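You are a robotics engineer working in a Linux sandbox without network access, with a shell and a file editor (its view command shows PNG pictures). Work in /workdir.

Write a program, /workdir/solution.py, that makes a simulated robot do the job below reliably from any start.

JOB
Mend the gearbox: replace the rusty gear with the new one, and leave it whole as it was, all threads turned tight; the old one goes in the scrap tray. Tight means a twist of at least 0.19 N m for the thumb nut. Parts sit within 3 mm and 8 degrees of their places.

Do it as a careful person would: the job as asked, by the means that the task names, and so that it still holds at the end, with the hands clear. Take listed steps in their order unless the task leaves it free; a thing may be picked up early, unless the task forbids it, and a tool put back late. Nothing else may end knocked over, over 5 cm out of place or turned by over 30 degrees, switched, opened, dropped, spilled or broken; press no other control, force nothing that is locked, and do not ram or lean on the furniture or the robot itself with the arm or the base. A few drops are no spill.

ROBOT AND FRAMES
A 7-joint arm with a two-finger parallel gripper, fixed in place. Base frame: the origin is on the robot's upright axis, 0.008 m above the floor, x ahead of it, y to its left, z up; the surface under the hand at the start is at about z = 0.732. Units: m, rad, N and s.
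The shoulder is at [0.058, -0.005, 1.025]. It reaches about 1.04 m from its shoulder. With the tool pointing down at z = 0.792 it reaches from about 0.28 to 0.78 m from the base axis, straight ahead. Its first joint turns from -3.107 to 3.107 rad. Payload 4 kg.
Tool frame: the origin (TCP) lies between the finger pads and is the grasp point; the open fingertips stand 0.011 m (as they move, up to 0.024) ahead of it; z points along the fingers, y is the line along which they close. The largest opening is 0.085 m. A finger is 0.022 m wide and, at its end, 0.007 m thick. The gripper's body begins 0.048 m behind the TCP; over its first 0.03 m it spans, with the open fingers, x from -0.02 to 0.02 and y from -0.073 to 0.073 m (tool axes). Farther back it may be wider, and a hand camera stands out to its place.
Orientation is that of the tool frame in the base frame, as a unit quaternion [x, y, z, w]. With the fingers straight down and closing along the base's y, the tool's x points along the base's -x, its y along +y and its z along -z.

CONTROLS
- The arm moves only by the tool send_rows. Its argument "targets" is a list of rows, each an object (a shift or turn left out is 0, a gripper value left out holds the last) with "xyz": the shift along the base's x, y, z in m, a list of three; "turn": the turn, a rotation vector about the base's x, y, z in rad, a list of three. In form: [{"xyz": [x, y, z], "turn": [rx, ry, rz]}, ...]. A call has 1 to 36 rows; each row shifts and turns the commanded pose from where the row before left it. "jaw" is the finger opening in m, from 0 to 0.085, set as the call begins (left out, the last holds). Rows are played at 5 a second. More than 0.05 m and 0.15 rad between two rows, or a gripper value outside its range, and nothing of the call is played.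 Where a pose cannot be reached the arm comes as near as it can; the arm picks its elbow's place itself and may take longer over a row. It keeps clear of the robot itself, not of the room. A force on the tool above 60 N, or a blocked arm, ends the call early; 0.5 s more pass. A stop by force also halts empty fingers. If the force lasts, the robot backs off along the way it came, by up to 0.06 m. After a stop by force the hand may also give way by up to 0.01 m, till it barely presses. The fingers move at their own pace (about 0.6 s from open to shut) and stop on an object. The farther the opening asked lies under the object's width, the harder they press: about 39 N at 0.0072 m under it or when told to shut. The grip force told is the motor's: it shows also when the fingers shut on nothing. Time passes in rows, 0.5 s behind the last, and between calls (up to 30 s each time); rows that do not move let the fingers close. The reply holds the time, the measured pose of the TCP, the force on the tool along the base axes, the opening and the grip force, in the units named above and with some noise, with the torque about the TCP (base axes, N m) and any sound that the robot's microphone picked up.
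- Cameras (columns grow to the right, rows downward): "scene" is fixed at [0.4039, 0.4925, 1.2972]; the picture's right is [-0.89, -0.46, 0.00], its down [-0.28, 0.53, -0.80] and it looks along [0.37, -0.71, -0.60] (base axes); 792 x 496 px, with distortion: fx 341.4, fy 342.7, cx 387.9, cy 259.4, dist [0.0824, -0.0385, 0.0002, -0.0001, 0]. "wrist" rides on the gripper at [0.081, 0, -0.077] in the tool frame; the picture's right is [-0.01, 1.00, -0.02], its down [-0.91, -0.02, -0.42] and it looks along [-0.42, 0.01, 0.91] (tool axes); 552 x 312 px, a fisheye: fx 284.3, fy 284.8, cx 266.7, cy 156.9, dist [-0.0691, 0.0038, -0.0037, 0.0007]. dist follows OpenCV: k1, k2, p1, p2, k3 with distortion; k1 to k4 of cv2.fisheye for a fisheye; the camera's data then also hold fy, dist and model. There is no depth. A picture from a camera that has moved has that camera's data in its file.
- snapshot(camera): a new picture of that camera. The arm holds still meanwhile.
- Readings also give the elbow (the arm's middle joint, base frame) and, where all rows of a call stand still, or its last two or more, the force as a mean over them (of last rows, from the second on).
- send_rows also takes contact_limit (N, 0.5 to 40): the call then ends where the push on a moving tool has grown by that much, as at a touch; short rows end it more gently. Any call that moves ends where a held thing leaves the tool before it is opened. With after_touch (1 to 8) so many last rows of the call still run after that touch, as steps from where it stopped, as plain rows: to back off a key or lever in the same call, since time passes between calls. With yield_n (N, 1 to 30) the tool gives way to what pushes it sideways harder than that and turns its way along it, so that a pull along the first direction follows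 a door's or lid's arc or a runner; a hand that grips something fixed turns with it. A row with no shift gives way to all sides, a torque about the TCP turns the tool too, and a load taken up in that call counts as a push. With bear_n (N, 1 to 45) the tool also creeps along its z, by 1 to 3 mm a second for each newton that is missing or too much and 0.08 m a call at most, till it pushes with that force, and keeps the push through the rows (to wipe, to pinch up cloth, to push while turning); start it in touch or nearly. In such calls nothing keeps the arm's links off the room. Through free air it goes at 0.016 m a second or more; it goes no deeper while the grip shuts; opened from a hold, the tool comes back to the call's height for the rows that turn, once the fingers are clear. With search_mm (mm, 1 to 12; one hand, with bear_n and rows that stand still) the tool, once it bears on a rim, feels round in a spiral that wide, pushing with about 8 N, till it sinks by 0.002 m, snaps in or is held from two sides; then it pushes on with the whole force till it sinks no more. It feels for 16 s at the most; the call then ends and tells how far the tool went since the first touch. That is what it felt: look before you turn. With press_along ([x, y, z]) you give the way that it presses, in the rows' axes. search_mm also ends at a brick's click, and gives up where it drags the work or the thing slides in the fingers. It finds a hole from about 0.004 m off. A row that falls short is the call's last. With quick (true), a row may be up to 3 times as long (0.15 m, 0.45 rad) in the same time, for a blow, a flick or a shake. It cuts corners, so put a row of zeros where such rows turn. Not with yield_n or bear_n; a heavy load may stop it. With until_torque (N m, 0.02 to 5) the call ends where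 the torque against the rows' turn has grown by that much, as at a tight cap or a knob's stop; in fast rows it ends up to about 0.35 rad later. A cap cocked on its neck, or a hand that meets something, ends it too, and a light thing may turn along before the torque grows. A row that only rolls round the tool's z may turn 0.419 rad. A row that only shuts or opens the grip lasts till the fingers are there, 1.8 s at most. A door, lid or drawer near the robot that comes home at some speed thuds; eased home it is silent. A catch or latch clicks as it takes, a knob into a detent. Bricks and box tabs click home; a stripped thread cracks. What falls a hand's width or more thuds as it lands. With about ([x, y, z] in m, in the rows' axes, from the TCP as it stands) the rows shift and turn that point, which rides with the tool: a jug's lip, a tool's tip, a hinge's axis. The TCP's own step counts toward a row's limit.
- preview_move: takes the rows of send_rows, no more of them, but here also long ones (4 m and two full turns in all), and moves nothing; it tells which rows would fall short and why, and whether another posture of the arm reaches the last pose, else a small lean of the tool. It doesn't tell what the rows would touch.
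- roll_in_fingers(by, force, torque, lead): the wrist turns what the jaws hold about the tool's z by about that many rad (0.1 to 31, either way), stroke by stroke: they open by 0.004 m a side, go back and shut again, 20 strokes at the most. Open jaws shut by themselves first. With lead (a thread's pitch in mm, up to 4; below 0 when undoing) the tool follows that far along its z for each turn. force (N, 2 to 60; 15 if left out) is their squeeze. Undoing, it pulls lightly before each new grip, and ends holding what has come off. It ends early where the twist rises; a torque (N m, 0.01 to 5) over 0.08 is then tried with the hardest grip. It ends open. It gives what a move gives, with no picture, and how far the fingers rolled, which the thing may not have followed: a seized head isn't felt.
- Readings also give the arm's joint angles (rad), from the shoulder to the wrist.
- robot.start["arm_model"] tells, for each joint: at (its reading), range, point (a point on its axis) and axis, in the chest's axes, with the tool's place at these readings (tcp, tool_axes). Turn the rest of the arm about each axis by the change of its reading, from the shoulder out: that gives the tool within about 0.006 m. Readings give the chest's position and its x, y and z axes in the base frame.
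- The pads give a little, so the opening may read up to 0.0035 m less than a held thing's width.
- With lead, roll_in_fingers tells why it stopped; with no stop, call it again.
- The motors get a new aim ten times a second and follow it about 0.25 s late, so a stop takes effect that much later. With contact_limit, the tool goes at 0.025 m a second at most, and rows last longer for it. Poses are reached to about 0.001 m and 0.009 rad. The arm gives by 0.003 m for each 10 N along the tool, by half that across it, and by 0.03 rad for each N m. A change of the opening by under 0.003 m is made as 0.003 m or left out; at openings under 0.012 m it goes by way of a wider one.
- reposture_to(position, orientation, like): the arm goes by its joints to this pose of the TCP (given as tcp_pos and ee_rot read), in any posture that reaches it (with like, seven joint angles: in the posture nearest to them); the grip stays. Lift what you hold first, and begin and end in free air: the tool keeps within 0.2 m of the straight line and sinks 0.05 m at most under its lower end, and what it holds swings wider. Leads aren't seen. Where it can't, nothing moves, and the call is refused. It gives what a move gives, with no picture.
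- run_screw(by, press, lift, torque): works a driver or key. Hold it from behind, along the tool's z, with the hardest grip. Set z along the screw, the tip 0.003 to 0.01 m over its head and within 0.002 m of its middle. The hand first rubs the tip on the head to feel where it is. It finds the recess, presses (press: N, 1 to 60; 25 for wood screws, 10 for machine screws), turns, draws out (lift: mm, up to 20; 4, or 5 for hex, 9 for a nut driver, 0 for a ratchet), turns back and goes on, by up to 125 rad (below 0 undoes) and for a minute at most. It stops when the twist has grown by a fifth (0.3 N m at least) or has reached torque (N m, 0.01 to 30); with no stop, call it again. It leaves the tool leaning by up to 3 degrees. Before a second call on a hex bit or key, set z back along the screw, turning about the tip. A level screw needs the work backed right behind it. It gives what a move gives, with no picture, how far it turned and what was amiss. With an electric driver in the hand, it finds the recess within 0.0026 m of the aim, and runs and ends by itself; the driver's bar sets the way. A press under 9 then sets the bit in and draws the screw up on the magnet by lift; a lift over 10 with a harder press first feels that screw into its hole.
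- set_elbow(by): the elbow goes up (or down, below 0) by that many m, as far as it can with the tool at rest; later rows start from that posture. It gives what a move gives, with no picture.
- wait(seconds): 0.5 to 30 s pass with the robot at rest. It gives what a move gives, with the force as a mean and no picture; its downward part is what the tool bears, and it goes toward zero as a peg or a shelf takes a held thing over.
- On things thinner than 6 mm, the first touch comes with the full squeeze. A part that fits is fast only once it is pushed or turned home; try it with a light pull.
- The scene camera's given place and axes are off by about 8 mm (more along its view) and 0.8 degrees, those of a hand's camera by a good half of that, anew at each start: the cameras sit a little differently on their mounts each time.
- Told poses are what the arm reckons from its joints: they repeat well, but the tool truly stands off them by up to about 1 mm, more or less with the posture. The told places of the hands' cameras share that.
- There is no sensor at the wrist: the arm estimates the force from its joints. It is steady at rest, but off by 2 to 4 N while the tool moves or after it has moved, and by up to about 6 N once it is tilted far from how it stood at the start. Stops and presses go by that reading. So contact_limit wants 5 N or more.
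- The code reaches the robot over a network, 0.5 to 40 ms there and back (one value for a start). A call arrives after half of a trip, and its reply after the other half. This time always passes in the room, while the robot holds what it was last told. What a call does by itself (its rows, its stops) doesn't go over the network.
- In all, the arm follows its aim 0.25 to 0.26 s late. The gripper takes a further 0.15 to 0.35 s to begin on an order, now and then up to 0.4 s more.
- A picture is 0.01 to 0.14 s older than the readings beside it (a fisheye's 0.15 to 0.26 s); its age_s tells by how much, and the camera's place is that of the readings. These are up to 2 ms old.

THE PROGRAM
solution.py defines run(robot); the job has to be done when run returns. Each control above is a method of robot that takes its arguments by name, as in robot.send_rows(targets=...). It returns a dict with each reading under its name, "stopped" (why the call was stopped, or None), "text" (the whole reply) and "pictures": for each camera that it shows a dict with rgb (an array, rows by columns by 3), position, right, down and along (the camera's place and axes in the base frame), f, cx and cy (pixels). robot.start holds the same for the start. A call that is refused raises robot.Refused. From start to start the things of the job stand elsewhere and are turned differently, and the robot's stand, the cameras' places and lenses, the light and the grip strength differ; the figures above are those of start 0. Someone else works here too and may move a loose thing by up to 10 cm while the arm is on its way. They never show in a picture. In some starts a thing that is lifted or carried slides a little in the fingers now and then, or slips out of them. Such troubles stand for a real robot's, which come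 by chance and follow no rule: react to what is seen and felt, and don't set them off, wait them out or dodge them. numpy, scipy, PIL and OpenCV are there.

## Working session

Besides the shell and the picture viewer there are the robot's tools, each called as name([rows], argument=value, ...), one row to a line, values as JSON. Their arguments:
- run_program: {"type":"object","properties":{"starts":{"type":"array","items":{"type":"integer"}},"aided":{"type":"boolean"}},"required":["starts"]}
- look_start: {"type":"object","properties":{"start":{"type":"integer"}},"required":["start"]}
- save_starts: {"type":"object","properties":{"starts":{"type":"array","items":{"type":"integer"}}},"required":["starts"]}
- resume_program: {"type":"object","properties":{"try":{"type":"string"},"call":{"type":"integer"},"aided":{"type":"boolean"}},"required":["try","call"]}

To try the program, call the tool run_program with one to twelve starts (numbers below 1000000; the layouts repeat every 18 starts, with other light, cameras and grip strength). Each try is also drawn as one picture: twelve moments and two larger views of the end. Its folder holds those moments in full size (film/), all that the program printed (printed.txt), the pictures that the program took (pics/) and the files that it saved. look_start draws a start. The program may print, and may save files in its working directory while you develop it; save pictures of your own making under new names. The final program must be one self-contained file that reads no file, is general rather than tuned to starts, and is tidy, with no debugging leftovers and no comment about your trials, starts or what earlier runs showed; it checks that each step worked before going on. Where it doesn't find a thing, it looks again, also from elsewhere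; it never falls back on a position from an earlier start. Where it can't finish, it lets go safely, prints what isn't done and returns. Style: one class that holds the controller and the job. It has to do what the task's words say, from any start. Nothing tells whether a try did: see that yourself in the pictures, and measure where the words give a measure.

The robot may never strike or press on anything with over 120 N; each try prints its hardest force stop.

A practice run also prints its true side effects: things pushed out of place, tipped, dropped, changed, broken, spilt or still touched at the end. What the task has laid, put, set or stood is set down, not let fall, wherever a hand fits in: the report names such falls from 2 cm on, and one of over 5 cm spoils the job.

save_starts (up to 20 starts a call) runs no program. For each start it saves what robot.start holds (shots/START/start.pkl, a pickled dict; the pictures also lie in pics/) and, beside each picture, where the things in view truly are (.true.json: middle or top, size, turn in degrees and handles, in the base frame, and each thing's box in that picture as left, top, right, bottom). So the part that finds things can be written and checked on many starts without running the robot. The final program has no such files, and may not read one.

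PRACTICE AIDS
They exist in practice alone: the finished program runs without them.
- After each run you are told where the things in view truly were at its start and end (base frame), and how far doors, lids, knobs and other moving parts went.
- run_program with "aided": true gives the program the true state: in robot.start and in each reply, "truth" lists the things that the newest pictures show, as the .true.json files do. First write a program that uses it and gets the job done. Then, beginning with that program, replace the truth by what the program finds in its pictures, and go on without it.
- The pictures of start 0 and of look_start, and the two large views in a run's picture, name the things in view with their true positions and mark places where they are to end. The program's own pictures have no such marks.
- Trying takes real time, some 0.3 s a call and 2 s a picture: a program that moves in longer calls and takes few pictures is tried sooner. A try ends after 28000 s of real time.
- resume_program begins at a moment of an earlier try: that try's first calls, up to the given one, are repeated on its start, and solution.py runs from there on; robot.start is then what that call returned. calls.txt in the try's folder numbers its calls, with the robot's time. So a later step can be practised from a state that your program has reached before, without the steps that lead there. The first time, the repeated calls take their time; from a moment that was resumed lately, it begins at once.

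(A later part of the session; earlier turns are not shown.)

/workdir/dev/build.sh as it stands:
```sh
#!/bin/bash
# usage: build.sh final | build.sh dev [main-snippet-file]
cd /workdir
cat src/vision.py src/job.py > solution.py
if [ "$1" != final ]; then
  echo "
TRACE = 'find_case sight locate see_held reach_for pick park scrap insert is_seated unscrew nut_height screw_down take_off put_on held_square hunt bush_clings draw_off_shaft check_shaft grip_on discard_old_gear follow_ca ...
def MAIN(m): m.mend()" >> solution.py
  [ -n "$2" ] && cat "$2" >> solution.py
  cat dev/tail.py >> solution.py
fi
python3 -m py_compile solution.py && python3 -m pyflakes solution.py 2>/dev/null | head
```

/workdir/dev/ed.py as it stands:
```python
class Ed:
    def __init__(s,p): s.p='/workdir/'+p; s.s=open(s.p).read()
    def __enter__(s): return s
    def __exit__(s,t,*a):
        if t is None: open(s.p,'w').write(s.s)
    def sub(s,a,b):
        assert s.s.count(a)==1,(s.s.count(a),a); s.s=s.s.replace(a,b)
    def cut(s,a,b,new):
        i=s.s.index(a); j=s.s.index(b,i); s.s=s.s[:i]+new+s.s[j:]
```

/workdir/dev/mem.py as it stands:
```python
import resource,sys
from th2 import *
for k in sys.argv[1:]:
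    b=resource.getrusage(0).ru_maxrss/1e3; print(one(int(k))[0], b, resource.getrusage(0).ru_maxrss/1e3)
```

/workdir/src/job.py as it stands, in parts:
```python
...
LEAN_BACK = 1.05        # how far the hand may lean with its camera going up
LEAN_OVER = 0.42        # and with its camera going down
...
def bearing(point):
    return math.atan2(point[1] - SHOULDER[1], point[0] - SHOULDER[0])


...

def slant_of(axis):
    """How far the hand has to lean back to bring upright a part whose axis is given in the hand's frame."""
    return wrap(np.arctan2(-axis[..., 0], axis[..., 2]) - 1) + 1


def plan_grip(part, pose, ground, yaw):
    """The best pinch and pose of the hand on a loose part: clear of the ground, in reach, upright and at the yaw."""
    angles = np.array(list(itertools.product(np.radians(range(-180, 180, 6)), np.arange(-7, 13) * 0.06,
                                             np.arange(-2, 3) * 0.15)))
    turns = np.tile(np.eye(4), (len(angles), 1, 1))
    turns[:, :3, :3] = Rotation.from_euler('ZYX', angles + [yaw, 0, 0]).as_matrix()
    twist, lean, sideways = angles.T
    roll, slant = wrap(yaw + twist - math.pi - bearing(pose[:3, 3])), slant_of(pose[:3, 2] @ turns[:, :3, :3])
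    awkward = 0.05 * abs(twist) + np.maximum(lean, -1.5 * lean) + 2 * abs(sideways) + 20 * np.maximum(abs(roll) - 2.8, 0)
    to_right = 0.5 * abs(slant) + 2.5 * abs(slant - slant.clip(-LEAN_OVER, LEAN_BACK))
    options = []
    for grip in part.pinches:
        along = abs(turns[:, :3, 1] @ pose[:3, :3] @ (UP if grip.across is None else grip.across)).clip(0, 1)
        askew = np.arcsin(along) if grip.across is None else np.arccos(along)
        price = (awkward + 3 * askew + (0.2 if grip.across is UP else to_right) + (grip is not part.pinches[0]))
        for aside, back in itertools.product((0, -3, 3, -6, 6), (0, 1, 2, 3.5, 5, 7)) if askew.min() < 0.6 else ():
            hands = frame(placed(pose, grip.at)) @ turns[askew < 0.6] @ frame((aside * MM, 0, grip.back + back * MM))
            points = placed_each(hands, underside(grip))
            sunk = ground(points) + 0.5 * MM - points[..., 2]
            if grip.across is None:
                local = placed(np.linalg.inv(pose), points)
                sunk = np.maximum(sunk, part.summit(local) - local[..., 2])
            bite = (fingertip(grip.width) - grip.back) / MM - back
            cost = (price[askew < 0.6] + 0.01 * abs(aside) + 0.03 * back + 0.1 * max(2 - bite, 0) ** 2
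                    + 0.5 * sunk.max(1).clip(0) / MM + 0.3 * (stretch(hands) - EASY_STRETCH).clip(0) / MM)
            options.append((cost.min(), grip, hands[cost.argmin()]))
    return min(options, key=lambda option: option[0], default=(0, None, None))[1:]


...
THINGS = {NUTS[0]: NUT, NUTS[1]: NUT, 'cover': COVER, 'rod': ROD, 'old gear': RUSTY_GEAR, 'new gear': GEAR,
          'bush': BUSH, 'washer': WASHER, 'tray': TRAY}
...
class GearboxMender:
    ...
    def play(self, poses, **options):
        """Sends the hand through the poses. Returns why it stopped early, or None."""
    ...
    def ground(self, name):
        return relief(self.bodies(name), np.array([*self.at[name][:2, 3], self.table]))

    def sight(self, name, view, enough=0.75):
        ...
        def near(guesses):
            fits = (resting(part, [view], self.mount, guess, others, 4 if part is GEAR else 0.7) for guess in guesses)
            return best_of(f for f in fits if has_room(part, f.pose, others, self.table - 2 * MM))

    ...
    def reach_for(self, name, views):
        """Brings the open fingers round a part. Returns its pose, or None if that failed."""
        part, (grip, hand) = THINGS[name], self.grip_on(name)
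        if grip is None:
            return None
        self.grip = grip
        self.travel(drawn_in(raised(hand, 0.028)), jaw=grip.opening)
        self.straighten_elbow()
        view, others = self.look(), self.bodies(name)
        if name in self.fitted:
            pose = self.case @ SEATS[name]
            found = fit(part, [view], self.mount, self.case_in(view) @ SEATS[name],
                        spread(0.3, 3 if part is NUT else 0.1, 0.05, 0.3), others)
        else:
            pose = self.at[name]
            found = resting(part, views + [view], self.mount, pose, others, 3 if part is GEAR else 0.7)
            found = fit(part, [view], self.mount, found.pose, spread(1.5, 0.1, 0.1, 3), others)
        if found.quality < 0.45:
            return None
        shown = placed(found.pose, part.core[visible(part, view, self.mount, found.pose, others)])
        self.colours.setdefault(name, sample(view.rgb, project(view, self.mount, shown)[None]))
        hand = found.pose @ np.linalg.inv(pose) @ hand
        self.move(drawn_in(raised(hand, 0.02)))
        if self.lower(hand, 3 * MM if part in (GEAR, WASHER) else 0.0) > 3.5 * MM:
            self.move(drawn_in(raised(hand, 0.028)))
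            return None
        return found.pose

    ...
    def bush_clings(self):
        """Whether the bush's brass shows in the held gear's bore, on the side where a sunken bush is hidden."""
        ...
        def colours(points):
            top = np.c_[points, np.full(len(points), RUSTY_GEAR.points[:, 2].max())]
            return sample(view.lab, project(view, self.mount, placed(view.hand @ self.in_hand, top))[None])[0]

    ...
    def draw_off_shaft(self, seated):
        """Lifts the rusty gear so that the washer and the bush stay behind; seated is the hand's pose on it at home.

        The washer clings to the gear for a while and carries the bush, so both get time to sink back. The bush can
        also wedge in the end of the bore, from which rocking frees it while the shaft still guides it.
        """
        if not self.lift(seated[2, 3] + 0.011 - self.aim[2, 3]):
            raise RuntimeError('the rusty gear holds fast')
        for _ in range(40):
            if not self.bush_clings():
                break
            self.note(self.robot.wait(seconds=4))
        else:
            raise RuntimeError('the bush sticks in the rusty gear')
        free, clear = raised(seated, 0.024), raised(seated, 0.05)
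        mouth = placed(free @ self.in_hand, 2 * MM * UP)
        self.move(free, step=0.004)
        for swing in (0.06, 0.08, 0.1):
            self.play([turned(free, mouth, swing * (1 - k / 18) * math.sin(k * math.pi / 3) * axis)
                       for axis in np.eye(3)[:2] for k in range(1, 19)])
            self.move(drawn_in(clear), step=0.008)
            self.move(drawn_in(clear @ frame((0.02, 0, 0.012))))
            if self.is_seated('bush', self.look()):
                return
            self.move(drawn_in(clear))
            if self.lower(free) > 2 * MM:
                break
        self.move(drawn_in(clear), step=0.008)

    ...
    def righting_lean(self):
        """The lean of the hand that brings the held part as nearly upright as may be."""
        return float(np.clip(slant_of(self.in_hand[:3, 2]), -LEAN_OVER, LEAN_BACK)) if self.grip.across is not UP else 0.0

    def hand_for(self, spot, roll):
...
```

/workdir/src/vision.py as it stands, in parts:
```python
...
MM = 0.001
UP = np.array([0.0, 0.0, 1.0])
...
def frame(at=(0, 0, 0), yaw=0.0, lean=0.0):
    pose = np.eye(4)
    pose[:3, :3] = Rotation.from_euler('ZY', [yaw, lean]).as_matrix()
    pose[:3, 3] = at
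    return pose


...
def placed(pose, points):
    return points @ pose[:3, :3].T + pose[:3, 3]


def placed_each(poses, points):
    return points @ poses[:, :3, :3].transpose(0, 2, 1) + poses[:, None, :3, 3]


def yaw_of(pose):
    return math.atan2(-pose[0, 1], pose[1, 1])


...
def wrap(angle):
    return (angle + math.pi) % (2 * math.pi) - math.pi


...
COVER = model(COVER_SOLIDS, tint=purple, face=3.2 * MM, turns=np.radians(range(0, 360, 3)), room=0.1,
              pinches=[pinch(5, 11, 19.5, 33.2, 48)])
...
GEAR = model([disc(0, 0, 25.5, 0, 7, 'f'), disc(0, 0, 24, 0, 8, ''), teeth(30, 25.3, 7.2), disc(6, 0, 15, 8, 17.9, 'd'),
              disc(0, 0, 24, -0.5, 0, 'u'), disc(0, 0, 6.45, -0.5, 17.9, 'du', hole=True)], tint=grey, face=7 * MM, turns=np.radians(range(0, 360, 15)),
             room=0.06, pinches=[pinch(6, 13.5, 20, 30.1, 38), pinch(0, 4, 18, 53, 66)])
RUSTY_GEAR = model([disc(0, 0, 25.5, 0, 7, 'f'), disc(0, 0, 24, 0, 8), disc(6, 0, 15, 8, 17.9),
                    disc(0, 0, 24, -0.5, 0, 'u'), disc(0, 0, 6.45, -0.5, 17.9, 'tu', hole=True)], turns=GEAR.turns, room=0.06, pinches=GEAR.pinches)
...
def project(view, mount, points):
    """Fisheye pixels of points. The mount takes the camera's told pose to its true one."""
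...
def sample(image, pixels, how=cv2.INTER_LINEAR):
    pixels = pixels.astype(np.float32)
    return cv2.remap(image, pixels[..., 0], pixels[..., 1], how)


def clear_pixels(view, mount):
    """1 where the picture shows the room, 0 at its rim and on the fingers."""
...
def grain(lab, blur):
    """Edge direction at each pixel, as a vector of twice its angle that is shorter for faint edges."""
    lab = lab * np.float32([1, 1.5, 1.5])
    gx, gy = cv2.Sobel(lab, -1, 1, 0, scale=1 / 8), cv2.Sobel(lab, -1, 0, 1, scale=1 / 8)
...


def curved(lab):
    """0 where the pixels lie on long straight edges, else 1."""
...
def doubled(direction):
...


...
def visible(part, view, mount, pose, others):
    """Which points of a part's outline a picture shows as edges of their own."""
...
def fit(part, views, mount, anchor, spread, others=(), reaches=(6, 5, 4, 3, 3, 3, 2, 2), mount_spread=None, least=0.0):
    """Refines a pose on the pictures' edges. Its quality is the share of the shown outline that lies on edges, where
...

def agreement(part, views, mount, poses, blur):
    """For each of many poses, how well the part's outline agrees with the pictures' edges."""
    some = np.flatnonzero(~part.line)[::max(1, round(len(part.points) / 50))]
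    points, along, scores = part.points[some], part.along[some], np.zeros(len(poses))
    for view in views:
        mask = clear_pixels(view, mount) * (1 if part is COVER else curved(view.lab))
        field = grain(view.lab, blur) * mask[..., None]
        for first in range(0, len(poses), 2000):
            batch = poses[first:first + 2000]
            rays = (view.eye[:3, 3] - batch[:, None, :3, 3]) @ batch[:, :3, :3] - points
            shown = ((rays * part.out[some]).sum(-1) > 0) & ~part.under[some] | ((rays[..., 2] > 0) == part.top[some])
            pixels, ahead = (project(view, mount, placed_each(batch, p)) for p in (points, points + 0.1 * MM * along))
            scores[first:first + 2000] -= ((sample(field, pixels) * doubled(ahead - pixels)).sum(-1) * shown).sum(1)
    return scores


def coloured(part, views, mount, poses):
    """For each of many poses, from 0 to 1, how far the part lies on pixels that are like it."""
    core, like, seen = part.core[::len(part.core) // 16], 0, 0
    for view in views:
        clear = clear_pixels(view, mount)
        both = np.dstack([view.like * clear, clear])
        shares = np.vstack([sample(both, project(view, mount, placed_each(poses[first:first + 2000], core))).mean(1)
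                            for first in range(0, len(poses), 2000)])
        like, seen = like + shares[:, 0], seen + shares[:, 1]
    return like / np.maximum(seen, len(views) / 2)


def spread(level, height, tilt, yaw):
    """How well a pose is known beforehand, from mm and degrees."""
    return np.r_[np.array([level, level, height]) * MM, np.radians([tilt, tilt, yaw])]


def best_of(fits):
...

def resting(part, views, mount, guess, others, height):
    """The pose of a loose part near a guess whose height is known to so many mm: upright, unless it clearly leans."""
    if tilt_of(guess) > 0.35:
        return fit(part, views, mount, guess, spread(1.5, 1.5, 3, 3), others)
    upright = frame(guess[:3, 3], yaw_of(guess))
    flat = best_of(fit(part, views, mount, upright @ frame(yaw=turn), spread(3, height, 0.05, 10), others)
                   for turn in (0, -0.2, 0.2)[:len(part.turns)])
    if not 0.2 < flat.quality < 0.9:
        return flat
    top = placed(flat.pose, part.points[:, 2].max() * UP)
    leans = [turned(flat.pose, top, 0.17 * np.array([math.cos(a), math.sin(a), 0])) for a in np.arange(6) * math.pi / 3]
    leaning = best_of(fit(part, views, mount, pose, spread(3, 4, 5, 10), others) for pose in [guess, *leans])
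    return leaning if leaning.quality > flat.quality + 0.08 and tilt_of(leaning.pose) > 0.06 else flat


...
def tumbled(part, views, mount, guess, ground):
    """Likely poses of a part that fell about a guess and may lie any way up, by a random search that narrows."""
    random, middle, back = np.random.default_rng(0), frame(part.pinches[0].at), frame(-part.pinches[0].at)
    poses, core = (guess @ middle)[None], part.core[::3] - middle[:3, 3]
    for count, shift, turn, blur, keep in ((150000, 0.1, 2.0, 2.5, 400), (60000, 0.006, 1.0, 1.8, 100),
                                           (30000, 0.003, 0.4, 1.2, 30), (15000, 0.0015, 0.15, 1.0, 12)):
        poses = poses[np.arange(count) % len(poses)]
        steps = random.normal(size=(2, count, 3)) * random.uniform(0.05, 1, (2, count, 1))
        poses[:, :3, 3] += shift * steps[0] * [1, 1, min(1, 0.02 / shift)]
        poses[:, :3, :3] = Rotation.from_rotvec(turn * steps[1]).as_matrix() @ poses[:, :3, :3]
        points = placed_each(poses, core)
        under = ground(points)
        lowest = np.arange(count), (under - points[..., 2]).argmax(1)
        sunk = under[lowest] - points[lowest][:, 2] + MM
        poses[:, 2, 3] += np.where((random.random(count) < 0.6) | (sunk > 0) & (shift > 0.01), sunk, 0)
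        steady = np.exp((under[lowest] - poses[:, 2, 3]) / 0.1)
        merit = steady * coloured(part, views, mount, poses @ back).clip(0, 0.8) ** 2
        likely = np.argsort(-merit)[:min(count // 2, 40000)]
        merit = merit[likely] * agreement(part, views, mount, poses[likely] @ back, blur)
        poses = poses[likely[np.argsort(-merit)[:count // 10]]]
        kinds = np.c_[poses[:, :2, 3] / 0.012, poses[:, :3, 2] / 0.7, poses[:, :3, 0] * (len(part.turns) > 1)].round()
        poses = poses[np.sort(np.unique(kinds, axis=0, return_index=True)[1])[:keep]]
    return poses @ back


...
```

View /workdir/pics/a.png

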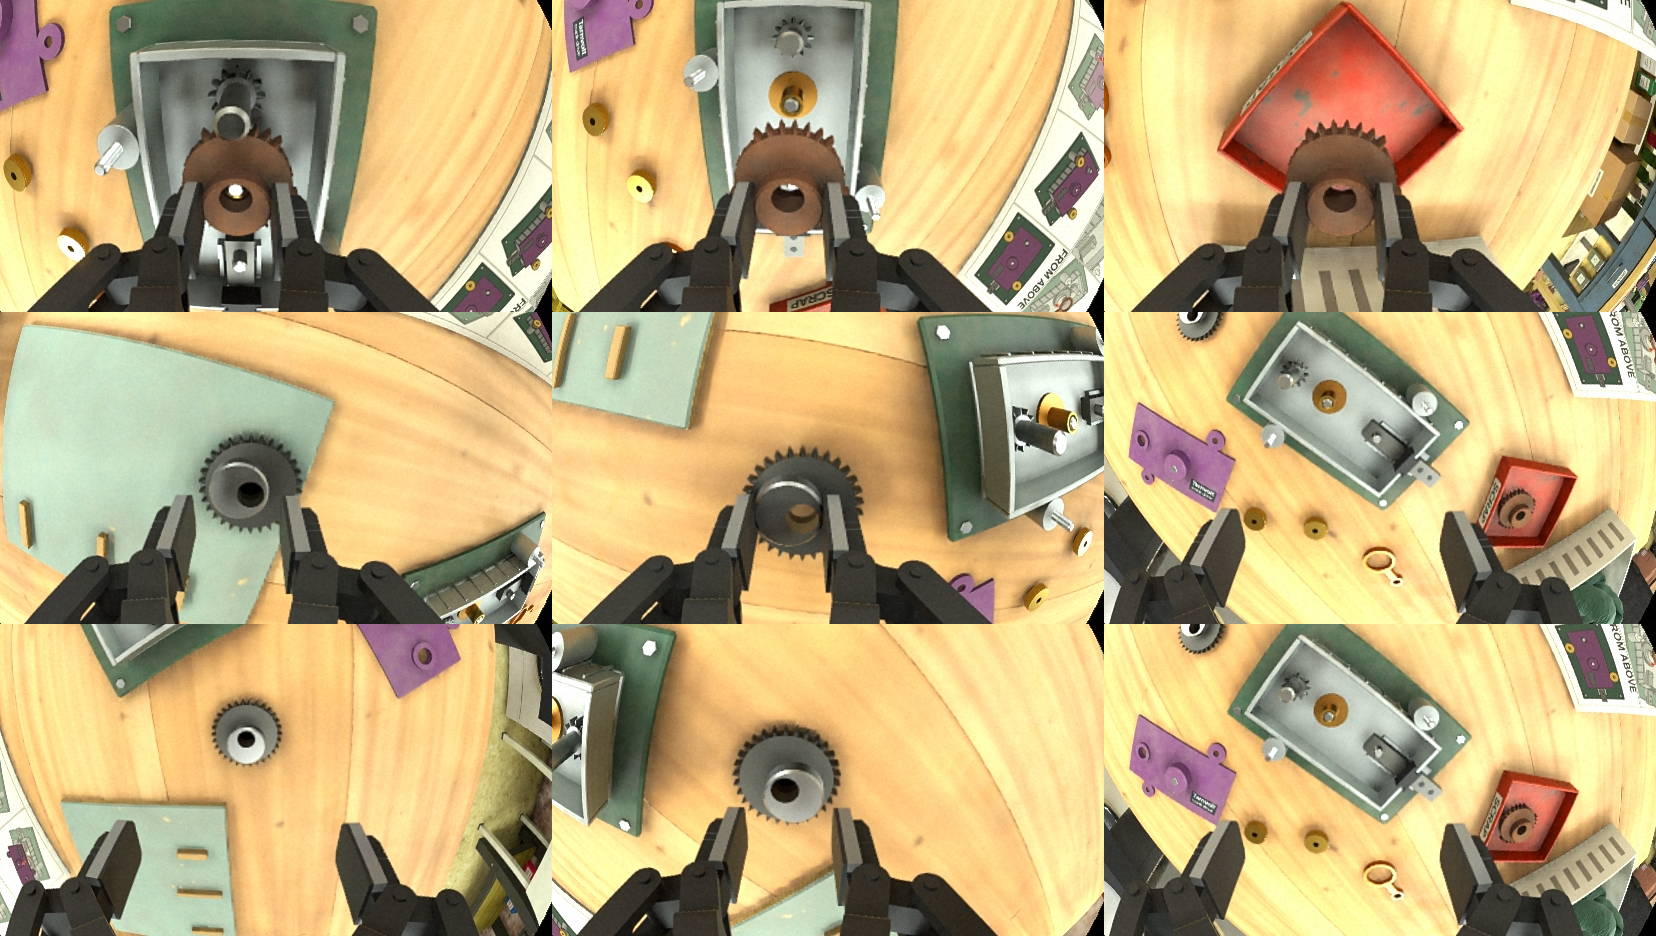

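```bash
cd /workdir/dev; cat > e1.py <<'E'
from ed import Ed
with Ed('src/vision.py') as e:
    e.sub('''def yaw_of(pose):''','''def in_batches(function, poses):
    return np.concatenate([function(poses[first:first + 2000]) for first in range(0, len(poses), 2000)])


def yaw_of(pose):''')
    e.cut('def agreement(','def spread(','''def agreement(part, views, mount, poses, blur):
    """For each of many poses, how well the part's outline agrees with the pictures' edges."""
    some = np.flatnonzero(~part.line)[::max(1, round(len(part.points) / 50))]
    points, along, scores = part.points[some], part.along[some], 0

    def score(batch):
        rays = (view.eye[:3, 3] - batch[:, None, :3, 3]) @ batch[:, :3, :3] - points
        shown = ((rays * part.out[some]).sum(-1) > 0) & ~part.under[some] | ((rays[..., 2] > 0) == part.top[some])
        pixels, ahead = (project(view, mount, placed_each(batch, p)) for p in (points, points + 0.1 * MM * along))
        return -((sample(field, pixels) * doubled(ahead - pixels)).sum(-1) * shown).sum(1)

    for view in views:
        mask = clear_pixels(view, mount) * (1 if part is COVER else curved(view.lab))
        field = grain(view.lab, blur) * mask[..., None]
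        scores = scores + in_batches(score, poses)
    return scores


def coloured(part, views, mount, poses):
    """For each of many poses, from 0 to 1, how far the part lies on pixels that are like it."""
    core, shares = part.core[::len(part.core) // 16], 0

    def share(batch):
        return sample(like_and_seen, project(view, mount, placed_each(batch, core))).mean(1)

    for view in views:
        clear = clear_pixels(view, mount)
        like_and_seen = np.dstack([view.like * clear, clear])
        shares = shares + in_batches(share, poses)
    return shares[:, 0] / np.maximum(shares[:, 1], len(views) / 2)


''')
    e.sub('''    poses, core = (guess @ middle)[None], part.core[::3] - middle[:3, 3]
''','''    poses, core = (guess @ middle)[None], part.core[::3] - middle[:3, 3]

    def support(batch):
        points = placed_each(batch, core)
        heights = ground(points)
        lowest = np.arange(len(batch)), (heights - points[..., 2]).argmax(1)
        return np.c_[heights[lowest], heights[lowest] - points[lowest][:, 2] + MM]

''')
    e.cut('''        points = placed_each(poses, core)
        under''','''        poses[:, 2, 3] +=''','''        under, sunk = in_batches(support, poses).T
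''')
    e.sub('(under[lowest] - poses[:, 2, 3])','(under - poses[:, 2, 3])')
with Ed('src/job.py') as e:
    e.cut('def slant_of(','def plan_grip(','''def slant_of(part, axis):
    """How far the hand has to lean back to bring upright a part whose axis is given in the hand's frame."""
    if part is RUSTY_GEAR:
        axis = axis * np.copysign(1, axis[..., 2:])
    return wrap(np.arctan2(-axis[..., 0], axis[..., 2]) - 1) + 1


''')
    e.sub('''    roll, slant = wrap(yaw + twist - math.pi - bearing(pose[:3, 3])), slant_of(pose[:3, 2] @ turns[:, :3, :3])
    awkward = 0.05 * abs(twist) + np.maximum(lean, -1.5 * lean) + 2 * abs(sideways) + 20 * np.maximum(abs(roll) - 2.8, 0)
''','''    roll, slant = wrap(yaw + twist - math.pi - bearing(pose[:3, 3])), slant_of(part, pose[:3, 2] @ turns[:, :3, :3])
    awkward = (0.05 * abs(twist) + 0.3 * (abs(twist) > 0.05) + np.maximum(lean, -1.5 * lean) + 2 * abs(sideways)
               + 20 * np.maximum(abs(roll) - 2.8, 0))
''')
    e.sub('''    for grip in part.pinches:
''','''    for grip in part.pinches if pose[2, 2] > -0.5 else part.pinches[-1:]:
''')
    e.sub('''            if grip.across is None:
                local''','''            if grip.across is None and pose[2, 2] > 0.3:
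                local''')
    e.sub('''        return float(np.clip(slant_of(self.in_hand[:3, 2]), -LEAN_OVER, LEAN_BACK)) if self.grip.across is not UP else 0.0
''','''        if self.grip.across is UP:
            return 0.0
        return float(np.clip(slant_of(THINGS[self.held], self.in_hand[:3, 2]), -LEAN_OVER, LEAN_BACK))
''')
    e.sub('''            fits = (resting(part, [view], self.mount, guess, others, 4 if part is GEAR else 0.7) for guess in guesses)
''','''            fits = (resting(part, [view], self.mount, guess, others, self.table) for guess in guesses)
''')
    e.cut('''            found = resting(part, views + [view], self.mount, pose, others, 3''','''        hand = found.pose @ np.linalg.inv(pose) @ hand''','''            found = resting(part, views + [view], self.mount, pose, others, self.table)
            found = fit(part, [view], self.mount, found.pose, spread(1.5, 0.1, 0.1, 3), others)
        shown = placed(found.pose, part.core[visible(part, view, self.mount, found.pose, others)])
        if found.quality >= 0.45:
            self.colours.setdefault(name, sample(view.rgb, project(view, self.mount, shown)[None]))
        elif len(shown) > 25:
            return None
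''')
    e.cut('''        for _ in range(40):
            if not self.bush_clings''','''        else:
            raise RuntimeError('the bush sticks''','''        lifted = self.aim
        for sway in np.tile([0, 1, 0, 1.5], 8) * MM:
            if not self.bush_clings():
                break
            self.play([frame(placed(frame(yaw=k * math.pi / 4), np.array([sway * (1 - k / 24), 0, 0]))) @ lifted
                       for k in range(1, 25)])
''')
    e.sub('''        The washer clings to the gear for a while and carries the bush, so both get time to sink back. The bush can
        also wedge in the end of the bore, from which rocking frees it while the shaft still guides it.
''','''        The washer clings to the gear for a while and carries the bush, so the gear is swayed till both sink back. The
        bush can also wedge in the end of the bore, from which rocking frees it while the shaft still guides it.
''')
with Ed('src/vision.py') as e:
    e.sub('''def resting(part, views, mount, guess, others, height):
    """The pose of a loose part near a guess whose height is known to so many mm: upright, unless it clearly leans."""
''','''def resting(part, views, mount, guess, others, table):
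    """The pose of a loose part near a guess: upright, unless it clearly leans."""
''')
    e.sub('''    upright = frame(guess[:3, 3], yaw_of(guess))
''','''    upright, height = frame(guess[:3, 3], yaw_of(guess)), 4 if part is GEAR and guess[2, 3] > table + 3 * MM else 0.7
''')
E
python3 e1.py; grep -n "resting(" *.py | head; cd ..; dev/build.sh dev; cd dev; python3 mem.py 170 183 182
```

```text
e1.py:81:    e.sub('''            fits = (resting(part, [view], self.mount, guess, others, 4 if part is GEAR else 0.7) for guess in guesses)
e1.py:82:''','''            fits = (resting(part, [view], self.mount, guess, others, self.table) for guess in guesses)
e1.py:84:    e.cut('''            found = resting(part, views + [view], self.mount, pose, others, 3''','''        hand = found.pose @ np.linalg.inv(pose) @ hand''','''            found = resting(part, views + [view], self.mount, pose, others, self.table)
e1.py:107:    e.sub('''def resting(part, views, mount, guess, others, height):
e1.py:109:''','''def resting(part, views, mount, guess, others, table):
job_016.py:270:        best = resting(part, [view], self.mount, last, others, height)
job_016.py:275:                    best = max(best, resting(part, [view], self.mount, guess, others, height), key=lambda f: f.quality)
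job_016.py:342:            found = resting(part, views + [view], self.mount, pose, others, 3 if name == 'new gear' else 0.7)
job_026.py:326:            fits = (resting(part, [view], self.mount, guess, others, 4 if part is GEAR else 0.7) for guess in guesses)
job_026.py:351:            best.pose = resting(part, views, self.mount, best.pose, others, 1).pose
170 first nut q0.82 col0.88 err[0, 0, 0] tilt 180/180 4s 511.232 603.88
183 old gear q0.91 col0.90 err[1, 1, 5] tilt 180/180 5s 603.88 610.464
182 cover q0.94 col0.74 err[4, 3, -4] tilt 17/17 6s 610.464 612.128
```

run_program(starts=[41,42,43,44,45,46,47,48,49,50,51,52], aided=true)

```text
start 41: the program ran to its end; ended at 1028 s after 371 calls; force stops 0; side effects: none; picture: runs/033_start41/film.png
truly, at the start (base frame, m): gear case middle [0.629, 0.26, 0.772], turned -50.0 degrees; gear middle [0.685, 0.55, 0.76], turned -46.0 degrees; drive pinion middle [0.593, 0.304, 0.781], turned -50.0 degrees; drive slider middle [0.671, 0.211, 0.769], turned -50.0 degrees; gear case cover middle [0.626, 0.264, 0.793], turned -50.0 degrees; thumb nut middle [0.565, 0.259, 0.795], turned -50.0 degrees; thumb nut middle [0.693, 0.262, 0.795], turned -50.0 degrees; scrap tray top [0.724, -0.007, 0.746], turned -91.0 degrees; scrap tray middle [0.724, -0.007, 0.754], turned -91.0 degrees
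truly, at the end (base frame, m): gear case middle [0.629, 0.26, 0.772], turned -50.0 degrees; drive pinion middle [0.593, 0.304, 0.781], turned -44.0 degrees; drive slider middle [0.671, 0.211, 0.769], turned -50.0 degrees; slider wiper middle [0.673, 0.209, 0.776], turned -50.0 degrees; gear case cover middle [0.626, 0.264, 0.793], turned -50.0 degrees; thumb nut middle [0.565, 0.259, 0.795], turned 45.0 degrees; thumb nut middle [0.693, 0.262, 0.795], turned 46.0 degrees; rusty gear middle [0.724, -0.006, 0.755], turned -75.0 degrees; scrap tray top [0.724, -0.007, 0.746], turned -91.0 degrees; scrap tray middle [0.724, -0.007, 0.754], turned -91.0 degrees; gearbox leaflet middle [0.944, 0.332, 0.875], turned -91.0 degrees; gear board middle [0.672, 0.541, 0.75], turned -75.0 degrees
The gearbox is mended.
sim 1028.4 real 1871 calls 371

start 42: the program ran to its end; ended at 891 s after 310 calls; force stops 0; side effects: none; picture: runs/033_start42/film.png
truly, at the start (base frame, m): gear case middle [0.666, 0.039, 0.777], turned -85.0 degrees; gear middle [0.727, 0.242, 0.764], turned 175.0 degrees; drive pinion middle [0.66, 0.096, 0.786], turned -85.0 degrees; drive slider middle [0.672, -0.025, 0.773], turned -85.0 degrees; slider wiper middle [0.672, -0.027, 0.781], turned -85.0 degrees; gear case cover middle [0.665, 0.044, 0.798], turned -85.0 degrees; thumb nut middle [0.612, 0.074, 0.8], turned -85.0 degrees; thumb nut middle [0.719, 0.004, 0.8], turned -85.0 degrees; scrap tray top [0.722, -0.194, 0.75], turned -89.0 degrees; scrap tray middle [0.722, -0.194, 0.759], turned -89.0 degrees
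truly, at the end (base frame, m): gear case middle [0.666, 0.039, 0.777], turned -85.0 degrees; drive pinion middle [0.661, 0.096, 0.786], turned -83.0 degrees; drive slider middle [0.672, -0.025, 0.773], turned -85.0 degrees; slider wiper middle [0.672, -0.027, 0.781], turned -85.0 degrees; gear case cover middle [0.666, 0.044, 0.798], turned -85.0 degrees; thumb nut middle [0.612, 0.075, 0.8], turned -84.0 degrees; thumb nut middle [0.719, 0.004, 0.8], turned 14.0 degrees; rusty gear middle [0.723, -0.194, 0.759], turned -104.0 degrees; scrap tray top [0.722, -0.194, 0.75], turned -89.0 degrees; scrap tray middle [0.722, -0.194, 0.759], turned -89.0 degrees; gearbox leaflet middle [1.002, 0.066, 0.879], turned -88.0 degrees; gear board middle [0.739, 0.322, 0.755], turned -92.0 degrees
The gearbox is mended.
sim 890.8 real 1726 calls 310

start 43: the program ran to its end; ended at 882 s after 326 calls; force stops 0; side effects: none; picture: runs/033_start43/film.png
truly, at the start (base frame, m): gear case middle [0.61, -0.047, 0.777], turned -88.0 degrees; gear middle [0.79, 0.196, 0.755], turned 145.0 degrees; drive pinion middle [0.609, 0.009, 0.786], turned -88.0 degrees; drive slider middle [0.612, -0.112, 0.773], turned -88.0 degrees; slider wiper middle [0.612, -0.114, 0.781], turned -88.0 degrees; gear case cover middle [0.61, -0.042, 0.798], turned -88.0 degrees; thumb nut middle [0.559, -0.009, 0.8], turned -88.0 degrees; thumb nut middle [0.662, -0.086, 0.8], turned -88.0 degrees; scrap tray top [0.686, -0.253, 0.75], turned -125.0 degrees; gear board middle [0.656, 0.298, 0.755], turned -128.0 degrees
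truly, at the end (base frame, m): gear case middle [0.61, -0.047, 0.777], turned -88.0 degrees; drive pinion middle [0.609, 0.01, 0.786], turned -101.0 degrees; drive slider middle [0.613, -0.112, 0.773], turned -88.0 degrees; slider wiper middle [0.613, -0.114, 0.781], turned -88.0 degrees; gear case cover middle [0.611, -0.042, 0.798], turned -89.0 degrees; thumb nut middle [0.559, -0.009, 0.8], turned 9.0 degrees; thumb nut middle [0.662, -0.086, 0.8], turned 103.0 degrees; rusty gear middle [0.686, -0.253, 0.759], turned -105.0 degrees; scrap tray top [0.686, -0.253, 0.75], turned -125.0 degrees; scrap tray middle [0.686, -0.253, 0.759], turned -125.0 degrees; gearbox leaflet middle [0.926, 0.015, 0.879], turned -97.0 degrees; gear board middle [0.656, 0.298, 0.755], turned -128.0 degrees
The gearbox is mended.
sim 881.9 real 1657 calls 326

start 44: the program ran to its end; ended at 914 s after 325 calls; force stops 0; side effects: none; picture: runs/033_start44/film.png
truly, at the start (base frame, m): gear case middle [0.66, 0.015, 0.771], turned -137.0 degrees; gear middle [0.794, 0.255, 0.759], turned 37.0 degrees; drive pinion middle [0.702, 0.054, 0.78], turned -137.0 degrees; drive slider middle [0.613, -0.029, 0.768], turned -137.0 degrees; slider wiper middle [0.611, -0.031, 0.775], turned -137.0 degrees; gear case cover middle [0.664, 0.019, 0.792], turned -137.0 degrees; thumb nut middle [0.655, 0.079, 0.794], turned -137.0 degrees; thumb nut middle [0.665, -0.049, 0.794], turned -137.0 degrees; scrap tray top [0.746, -0.215, 0.745], turned -111.0 degrees
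truly, at the end (base frame, m): gear case middle [0.66, 0.015, 0.771], turned -137.0 degrees; drive pinion middle [0.701, 0.054, 0.78], turned -154.0 degrees; drive slider middle [0.612, -0.031, 0.768], turned -137.0 degrees; slider wiper middle [0.611, -0.031, 0.775], turned -137.0 degrees; gear case cover middle [0.665, 0.019, 0.792], turned -137.0 degrees; thumb nut middle [0.655, 0.079, 0.794], turned 57.0 degrees; thumb nut middle [0.665, -0.049, 0.794], turned 55.0 degrees; rusty gear middle [0.738, -0.212, 0.754], turned -156.0 degrees; scrap tray top [0.746, -0.215, 0.745], turned -111.0 degrees; scrap tray middle [0.746, -0.215, 0.753], turned -111.0 degrees; gearbox leaflet middle [0.962, 0.035, 0.874], turned -99.0 degrees; gear board middle [0.709, 0.322, 0.749], turned -83.0 degrees
The gearbox is mended.
sim 913.6 real 1722 calls 325

start 45: the program ran to its end; ended at 994 s after 359 calls; force stops 0; side effects: none; picture: runs/033_start45/film.png
truly, at the start (base frame, m): gear case middle [0.603, 0.049, 0.766], turned -36.0 degrees; gear middle [0.696, 0.294, 0.754], turned -52.0 degrees; drive pinion middle [0.557, 0.083, 0.775], turned -36.0 degrees; drive slider middle [0.655, 0.011, 0.763], turned -36.0 degrees; gear case cover middle [0.599, 0.052, 0.787], turned -36.0 degrees; thumb nut middle [0.541, 0.033, 0.789], turned -36.0 degrees; thumb nut middle [0.665, 0.066, 0.789], turned -36.0 degrees; scrap tray top [0.645, -0.203, 0.74], turned -82.0 degrees; gear board middle [0.659, 0.333, 0.744], turned -88.0 degrees
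truly, at the end (base frame, m): gear case middle [0.603, 0.049, 0.766], turned -36.0 degrees; drive pinion middle [0.557, 0.083, 0.775], turned -42.0 degrees; drive slider middle [0.655, 0.011, 0.763], turned -36.0 degrees; slider wiper middle [0.657, 0.01, 0.77], turned -36.0 degrees; gear case cover middle [0.599, 0.052, 0.787], turned -36.0 degrees; thumb nut middle [0.541, 0.033, 0.789], turned 56.0 degrees; thumb nut middle [0.665, 0.066, 0.789], turned 157.0 degrees; rusty gear middle [0.644, -0.203, 0.749], turned -61.0 degrees; scrap tray top [0.645, -0.203, 0.74], turned -82.0 degrees; gearbox leaflet middle [0.927, -0.008, 0.868], turned -80.0 degrees; scrap tray middle [0.645, -0.203, 0.748], turned -82.0 degrees; gear board middle [0.659, 0.333, 0.744], turned -88.0 degrees
The gearbox is mended.
sim 994.3 real 1808 calls 359

start 46: the program ran to its end; ended at 843 s after 308 calls; force stops 0; side effects: none; picture: runs/033_start46/film.png
truly, at the start (base frame, m): gear case middle [0.554, 0.098, 0.77], turned -91.0 degrees; gear middle [0.593, 0.32, 0.757], turned 92.0 degrees; drive pinion middle [0.555, 0.155, 0.779], turned -91.0 degrees; drive slider middle [0.553, 0.033, 0.766], turned -91.0 degrees; slider wiper middle [0.553, 0.031, 0.774], turned -91.0 degrees; gear case cover middle [0.554, 0.103, 0.791], turned -91.0 degrees; thumb nut middle [0.505, 0.139, 0.793], turned -91.0 degrees; thumb nut middle [0.603, 0.057, 0.793], turned -91.0 degrees; scrap tray top [0.684, -0.105, 0.743], turned -39.0 degrees; scrap tray middle [0.684, -0.105, 0.752], turned -39.0 degrees
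truly, at the end (base frame, m): gear case middle [0.554, 0.098, 0.77], turned -91.0 degrees; drive pinion middle [0.555, 0.155, 0.779], turned -80.0 degrees; drive slider middle [0.553, 0.033, 0.766], turned -91.0 degrees; slider wiper middle [0.553, 0.031, 0.774], turned -91.0 degrees; gear case cover middle [0.554, 0.103, 0.791], turned -91.0 degrees; thumb nut middle [0.505, 0.139, 0.793], turned 99.0 degrees; thumb nut middle [0.603, 0.057, 0.793], turned 98.0 degrees; rusty gear middle [0.685, -0.105, 0.752], turned -110.0 degrees; scrap tray top [0.684, -0.105, 0.743], turned -39.0 degrees; scrap tray middle [0.684, -0.105, 0.752], turned -39.0 degrees; gearbox leaflet middle [0.873, 0.19, 0.872], turned -83.0 degrees; gear board middle [0.589, 0.411, 0.748], turned -84.0 degrees
The gearbox is mended.
sim 842.6 real 1690 calls 308

start 47: the program ran to its end; ended at 892 s after 330 calls; force stops 0; side effects: none; picture: runs/033_start47/film.png
truly, at the start (base frame, m): gear case middle [0.679, 0.107, 0.769], turned -104.0 degrees; gear middle [0.739, 0.332, 0.757], turned 54.0 degrees; drive pinion middle [0.693, 0.162, 0.778], turned -104.0 degrees; drive slider middle [0.664, 0.044, 0.766], turned -104.0 degrees; gear case cover middle [0.68, 0.112, 0.79], turned -104.0 degrees; thumb nut middle [0.64, 0.158, 0.792], turned -104.0 degrees; thumb nut middle [0.718, 0.056, 0.792], turned -104.0 degrees; scrap tray top [0.68, -0.14, 0.743], turned -86.0 degrees
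truly, at the end (base frame, m): gear case middle [0.679, 0.107, 0.769], turned -104.0 degrees; drive pinion middle [0.692, 0.162, 0.778], turned -107.0 degrees; drive slider middle [0.663, 0.043, 0.766], turned -104.0 degrees; slider wiper middle [0.662, 0.041, 0.773], turned -104.0 degrees; gear case cover middle [0.679, 0.112, 0.79], turned -104.0 degrees; thumb nut middle [0.64, 0.158, 0.792], turned 87.0 degrees; thumb nut middle [0.718, 0.056, 0.792], turned -15.0 degrees; rusty gear middle [0.681, -0.14, 0.752], turned -126.0 degrees; scrap tray top [0.68, -0.14, 0.743], turned -86.0 degrees; scrap tray middle [0.68, -0.14, 0.751], turned -86.0 degrees; gearbox leaflet middle [0.932, 0.109, 0.871], turned -97.0 degrees; gear board middle [0.726, 0.426, 0.747], turned -96.0 degrees
The gearbox is mended.
sim 892.4 real 1632 calls 330

start 48: the program ran to its end; ended at 898 s after 325 calls; force stops 0; side effects: none; picture: runs/033_start48/film.png
truly, at the start (base frame, m): gear case middle [0.669, 0.258, 0.763], turned -144.0 degrees; gear middle [0.703, 0.494, 0.75], turned -126.0 degrees; drive slider middle [0.616, 0.22, 0.759], turned -144.0 degrees; slider wiper middle [0.614, 0.219, 0.766], turned -144.0 degrees; gear case cover middle [0.673, 0.261, 0.784], turned -144.0 degrees; thumb nut middle [0.672, 0.322, 0.786], turned -144.0 degrees; thumb nut middle [0.666, 0.194, 0.786], turned -144.0 degrees; scrap tray top [0.762, -0.015, 0.736], turned -41.0 degrees
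truly, at the end (base frame, m): gear case middle [0.669, 0.259, 0.763], turned -144.0 degrees; drive pinion middle [0.715, 0.292, 0.772], turned -144.0 degrees; drive slider middle [0.616, 0.221, 0.759], turned -144.0 degrees; slider wiper middle [0.614, 0.219, 0.766], turned -144.0 degrees; gear case cover middle [0.673, 0.262, 0.784], turned -144.0 degrees; thumb nut middle [0.672, 0.323, 0.786], turned 48.0 degrees; thumb nut middle [0.666, 0.195, 0.786], turned 46.0 degrees; rusty gear middle [0.762, -0.014, 0.745], turned -168.0 degrees; scrap tray top [0.762, -0.015, 0.736], turned -41.0 degrees; scrap tray middle [0.762, -0.015, 0.745], turned -41.0 degrees; gearbox leaflet middle [0.954, 0.291, 0.865], turned -78.0 degrees; gear board middle [0.655, 0.515, 0.741], turned -101.0 degrees
The gearbox is mended.
sim 898.1 real 1719 calls 325

start 49: the program ran to its end; ended at 897 s after 336 calls; force stops 0; side effects: none; picture: runs/033_start49/film.png
truly, at the start (base frame, m): gear case middle [0.575, 0.135, 0.776], turned -132.0 degrees; gear middle [0.73, 0.437, 0.763], turned 157.0 degrees; drive pinion middle [0.613, 0.177, 0.785], turned -132.0 degrees; drive slider middle [0.532, 0.086, 0.772], turned -132.0 degrees; gear case cover middle [0.579, 0.139, 0.797], turned -132.0 degrees; thumb nut middle [0.565, 0.198, 0.799], turned -132.0 degrees; thumb nut middle [0.586, 0.072, 0.799], turned -132.0 degrees; scrap tray top [0.707, -0.13, 0.749], turned -103.0 degrees
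truly, at the end (base frame, m): gear case middle [0.575, 0.135, 0.776], turned -132.0 degrees; drive pinion middle [0.613, 0.178, 0.785], turned -128.0 degrees; drive slider middle [0.533, 0.087, 0.772], turned -132.0 degrees; slider wiper middle [0.531, 0.085, 0.78], turned -132.0 degrees; gear case cover middle [0.58, 0.14, 0.797], turned -132.0 degrees; thumb nut middle [0.565, 0.198, 0.799], turned 70.0 degrees; thumb nut middle [0.586, 0.072, 0.799], turned 59.0 degrees; rusty gear middle [0.708, -0.13, 0.758], turned -157.0 degrees; scrap tray top [0.707, -0.13, 0.749], turned -103.0 degrees; scrap tray middle [0.707, -0.13, 0.758], turned -103.0 degrees; gearbox leaflet middle [0.958, 0.076, 0.878], turned -110.0 degrees; gear board middle [0.726, 0.42, 0.754], turned -103.0 degrees
The gearbox is mended.
sim 897.2 real 1710 calls 336

start 50: the program ran to its end; ended at 920 s after 329 calls; force stops 0; side effects: none; picture: runs/033_start50/film.png
truly, at the start (base frame, m): gear case middle [0.54, 0.076, 0.771], turned -155.0 degrees; gear middle [0.696, 0.326, 0.759], turned 111.0 degrees; drive pinion middle [0.592, 0.1, 0.78], turned -155.0 degrees; drive slider middle [0.481, 0.048, 0.768], turned -155.0 degrees; slider wiper middle [0.479, 0.048, 0.775], turned -155.0 degrees; gear case cover middle [0.545, 0.078, 0.792], turned -155.0 degrees; thumb nut middle [0.556, 0.138, 0.794], turned -155.0 degrees; thumb nut middle [0.525, 0.014, 0.794], turned -155.0 degrees; scrap tray top [0.689, -0.134, 0.745], turned -93.0 degrees; gear board middle [0.618, 0.388, 0.749], turned -91.0 degrees
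truly, at the end (base frame, m): gear case middle [0.54, 0.076, 0.771], turned -155.0 degrees; drive pinion middle [0.592, 0.1, 0.78], turned -160.0 degrees; drive slider middle [0.481, 0.048, 0.768], turned -155.0 degrees; slider wiper middle [0.479, 0.048, 0.775], turned -155.0 degrees; gear case cover middle [0.545, 0.078, 0.792], turned -155.0 degrees; thumb nut middle [0.555, 0.138, 0.794], turned 34.0 degrees; thumb nut middle [0.525, 0.014, 0.794], turned -60.0 degrees; rusty gear middle [0.69, -0.135, 0.754], turned -176.0 degrees; scrap tray top [0.689, -0.134, 0.745], turned -93.0 degrees; scrap tray middle [0.689, -0.134, 0.753], turned -93.0 degrees; gearbox leaflet middle [0.879, 0.127, 0.874], turned -83.0 degrees; gear board middle [0.618, 0.388, 0.749], turned -91.0 degrees
the rod slipped out of the fingers
The gearbox is mended.
sim 920.4 real 1696 calls 329

start 51: the program ran to its end; ended at 866 s after 324 calls; force stops 0; side effects: none; picture: runs/033_start51/film.png
truly, at the start (base frame, m): gear case middle [0.626, 0.031, 0.766], turned -107.0 degrees; gear middle [0.812, 0.276, 0.754], turned 117.0 degrees; drive pinion middle [0.643, 0.085, 0.775], turned -107.0 degrees; drive slider middle [0.608, -0.032, 0.763], turned -107.0 degrees; gear case cover middle [0.628, 0.035, 0.787], turned -107.0 degrees; thumb nut middle [0.59, 0.083, 0.789], turned -107.0 degrees; thumb nut middle [0.663, -0.022, 0.789], turned -107.0 degrees; scrap tray top [0.731, -0.246, 0.74], turned -95.0 degrees
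truly, at the end (base frame, m): gear case middle [0.626, 0.031, 0.766], turned -107.0 degrees; drive pinion middle [0.642, 0.085, 0.775], turned -106.0 degrees; drive slider middle [0.608, -0.031, 0.763], turned -107.0 degrees; slider wiper middle [0.607, -0.033, 0.77], turned -107.0 degrees; gear case cover middle [0.628, 0.036, 0.787], turned -107.0 degrees; thumb nut middle [0.59, 0.083, 0.789], turned 86.0 degrees; thumb nut middle [0.663, -0.022, 0.789], turned 86.0 degrees; rusty gear middle [0.728, -0.242, 0.749], turned -129.0 degrees; scrap tray top [0.731, -0.246, 0.74], turned -95.0 degrees; scrap tray middle [0.731, -0.246, 0.748], turned -95.0 degrees; gear board middle [0.786, 0.289, 0.744], turned -112.0 degrees; gearbox leaflet middle [1.023, 0.087, 0.868], turned -90.0 degrees
The gearbox is mended.
sim 866.2 real 1673 calls 324

start 52: the program ran to its end; ended at 939 s after 317 calls; force stops 0; side effects: none; picture: runs/033_start52/film.png
truly, at the start (base frame, m): gear case middle [0.686, 0.184, 0.767], turned -100.0 degrees; gear middle [0.706, 0.469, 0.75], turned -147.0 degrees; drive pinion middle [0.695, 0.24, 0.776], turned -100.0 degrees; drive slider middle [0.674, 0.12, 0.763], turned -100.0 degrees; gear case cover middle [0.686, 0.189, 0.788], turned -100.0 degrees; thumb nut middle [0.643, 0.232, 0.79], turned -100.0 degrees; thumb nut middle [0.728, 0.136, 0.79], turned -100.0 degrees
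truly, at the end (base frame, m): gear case middle [0.685, 0.184, 0.767], turned -100.0 degrees; drive pinion middle [0.695, 0.24, 0.776], turned -100.0 degrees; drive slider middle [0.674, 0.12, 0.763], turned -99.0 degrees; slider wiper middle [0.674, 0.118, 0.77], turned -99.0 degrees; gear case cover middle [0.685, 0.19, 0.788], turned -100.0 degrees; thumb nut middle [0.643, 0.232, 0.79], turned 108.0 degrees; thumb nut middle [0.728, 0.136, 0.79], turned 90.0 degrees; rusty gear middle [0.669, -0.094, 0.749], turned -124.0 degrees; scrap tray top [0.668, -0.094, 0.74], turned -57.0 degrees; scrap tray middle [0.668, -0.094, 0.749], turned -57.0 degrees; gearbox leaflet middle [0.912, 0.261, 0.869], turned -82.0 degrees; gear board middle [0.593, 0.451, 0.745], turned -68.0 degrees
The gearbox is mended.
sim 939.1 real 1754 calls 317
```

```bash
cd /workdir; cat > dev/sum.sh <<'E'
#!/bin/bash
for d in /workdir/runs/$1_*; do L=$d/log.txt; echo "${d##*start}: cling $(grep -c '>bush_clings' $L) bushok $(grep -A12 ">is_seated \['bush'\] old" $L | grep "<is_seated" | awk '{print substr($4,1,1)}' | tr -d '\n') retry $(grep -c '>follow_case' $L) hunt $(grep -c HUNT $L) notsq $(grep -c '<held_square False' $L) search $(grep -c search_mm $L) mesh $(grep -c "'bear_n': 4" $L) liftF $(grep -c '<lift False' $L) seatF $(grep -c '<is_seated False' $L) tight $(grep ' roll ' $L | grep -o 'torque asked for\|about [0-9.]* N m' | sed 's/torque asked for/T/; s/about //; s/ N m//' | tr '\n' ' ')"; done
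E
chmod +x dev/sum.sh; dev/sum.sh 033; grep -h " roll " runs/033_start4[12]/log.txt | cut -c1-600
```

```text
41: cling 5 bushok T retry 3 hunt 2 notsq 3 search 0 mesh 0 liftF 0 seatF 0 tight T T 
42: cling 6 bushok T retry 0 hunt 0 notsq 0 search 1 mesh 0 liftF 0 seatF 0 tight T T 
43: cling 3 bushok T retry 1 hunt 0 notsq 1 search 1 mesh 1 liftF 0 seatF 0 tight T T 
44: cling 3 bushok FT retry 1 hunt 0 notsq 1 search 1 mesh 0 liftF 0 seatF 1 tight T T 
45: cling 5 bushok T retry 2 hunt 4 notsq 1 search 1 mesh 1 liftF 0 seatF 0 tight T T 
46: cling 7 bushok T retry 0 hunt 0 notsq 0 search 1 mesh 1 liftF 0 seatF 0 tight T T 
47: cling 2 bushok T retry 1 hunt 0 notsq 1 search 1 mesh 0 liftF 0 seatF 0 tight T T 
48: cling 5 bushok T retry 1 hunt 0 notsq 1 search 2 mesh 0 liftF 1 seatF 0 tight T T 
49: cling 7 bushok T retry 1 hunt 0 notsq 1 search 3 mesh 0 liftF 1 seatF 0 tight T T 
50: cling 2 bushok T retry 2 hunt 1 notsq 1 search 0 mesh 1 liftF 0 seatF 0 tight T T 
51: cling 3 bushok T retry 1 hunt 0 notsq 1 search 0 mesh 1 liftF 1 seatF 0 tight T T 
52: cling 3 bushok T retry 1 hunt 0 notsq 1 search 0 mesh 0 liftF 0 seatF 0 tight T T 
[149 437]    PLAN new gear 38 roll 0.26 tilt 0.42 pinch [3.0, 0.0, -22.0]
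[151 442]    PLAN new gear 38 roll 0.26 tilt 0.42 pinch [3.0, -0.0, -22.0]
[168 478]    PLAN new gear 38 roll 1.64 tilt 0.0 pinch [0.0, 0.0, -20.0]
[174 499]    PLAN new gear 38 roll 1.62 tilt 0.0 pinch [-0.0, -0.0, -20.0]
[191 542]    PLAN new gear 38 roll 1.63 tilt 0.0 pinch [-0.0, -0.0, -20.0]
[197 562]    PLAN new gear 38 roll 1.61 tilt 0.0 pinch [-0.0, -0.0, -20.0]
[212 596]    PLAN rod 44 roll 1.83 tilt 0.0 pinch [-0.0, 0.0, -21.0]
[214 602]    PLAN rod 44 roll 1.83 tilt 0.0 pinch [-0.0, 0.0, -21.0]
[229 629]    PLAN cover 48 roll 1.86 tilt 0.0 pinch [-0.0, 0.0, -19.5]
[231 633]    PLAN cover 48 roll 1.86 tilt 0.0 pinch [-0.0, -0.0, -19.5]
[250 674]    PLAN cover 48 roll 1.87 tilt 0.0 pinch [0.0, -0.0, -19.5]
[252 680]    PLAN cover 48 roll 1.86 tilt 0.0 pinch [0.0, 0.0, -19.5]
[267 710]    PLAN first nut 36 roll -0.0 tilt 0.0 pinch [0.0, -0.0, -16.5]
[314 859]    roll 0 {'by': 16, 'lead': 1.0, 'torque': 0.35} p [565.9, 259.2, 813.7] aimerr [0.2, -0.1, -2.1] f [-1.0, -0.4, -0.5] tz -0.16 w 0.038 j3,7 -0.063 -1.026 fingers rolled: 8.029 strokes: 5 stopped: the twist at the wrist rose to the torque asked for
[319 864]    PLAN second nut 36 roll -0.0 tilt 0.0 pinch [-0.0, 0.0, -16.5]
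[366 1023]    roll 0 {'by': 16, 'lead': 1.0, 'torque': 0.35} p [692.6, 263.1, 814.0] aimerr [-0.8, 0.7, -2.2] f [-0.4, -0.3, 0.5] tz -0.01 w 0.038 j3,7 -0.12 -0.934 fingers rolled: 7.959 strokes: 5 stopped: the twist at the wrist rose to the torque asked for
[153 450]    PLAN new gear 38 roll -0.45 tilt 0.0 pinch [0.0, 0.0, -20.0]
[155 454]    PLAN new gear 38 roll -0.46 tilt 0.0 pinch [0.0, 0.0, -20.0]
[170 484]    PLAN rod 44 roll 1.58 tilt 0.0 pinch [0.0, -0.0, -21.0]
[172 490]    PLAN rod 44 roll 1.58 tilt 0.0 pinch [-0.0, -0.0, -21.0]
[187 518]    PLAN cover 48 roll 1.61 tilt 0.0 pinch [-0.0, 0.0, -19.5]
[189 523]    PLAN cover 48 roll 1.61 tilt 0.0 pinch [0.0, -0.0, -19.5]
[204 551]    PLAN first nut 36 roll 0.0 tilt 0.0 pinch [-0.0, 0.0, -16.5]
[253 722]    roll 0 {'by': 16, 'lead': 1.0, 'torque': 0.35} p [612.3, 74.3, 817.7] aimerr [-0.6, -0.5, -1.6] f [0.2, -0.1, -0.9] tz -0.02 w 0.0381 j3,7 -0.07 -0.862 fingers rolled: 8.029 strokes: 5 stopped: the twist at the wrist rose to the torque asked for
[258 727]    PLAN second nut 36 roll 0.0 tilt 0.0 pinch [-0.0, 0.0, -16.5]
[305 885]    roll 0 {'by': 16, 'lead': 1.0, 'torque': 0.35} p [719.3, 3.8, 817.3] aimerr [0.0, -0.7, -2.4] f [0.6, -1.3, 0.1] tz -0.1 w 0.0392 j3,7 0.028 -1.087 fingers rolled: 8.116 strokes: 5 stopped: the twist at the wrist rose to the torque asked for
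```

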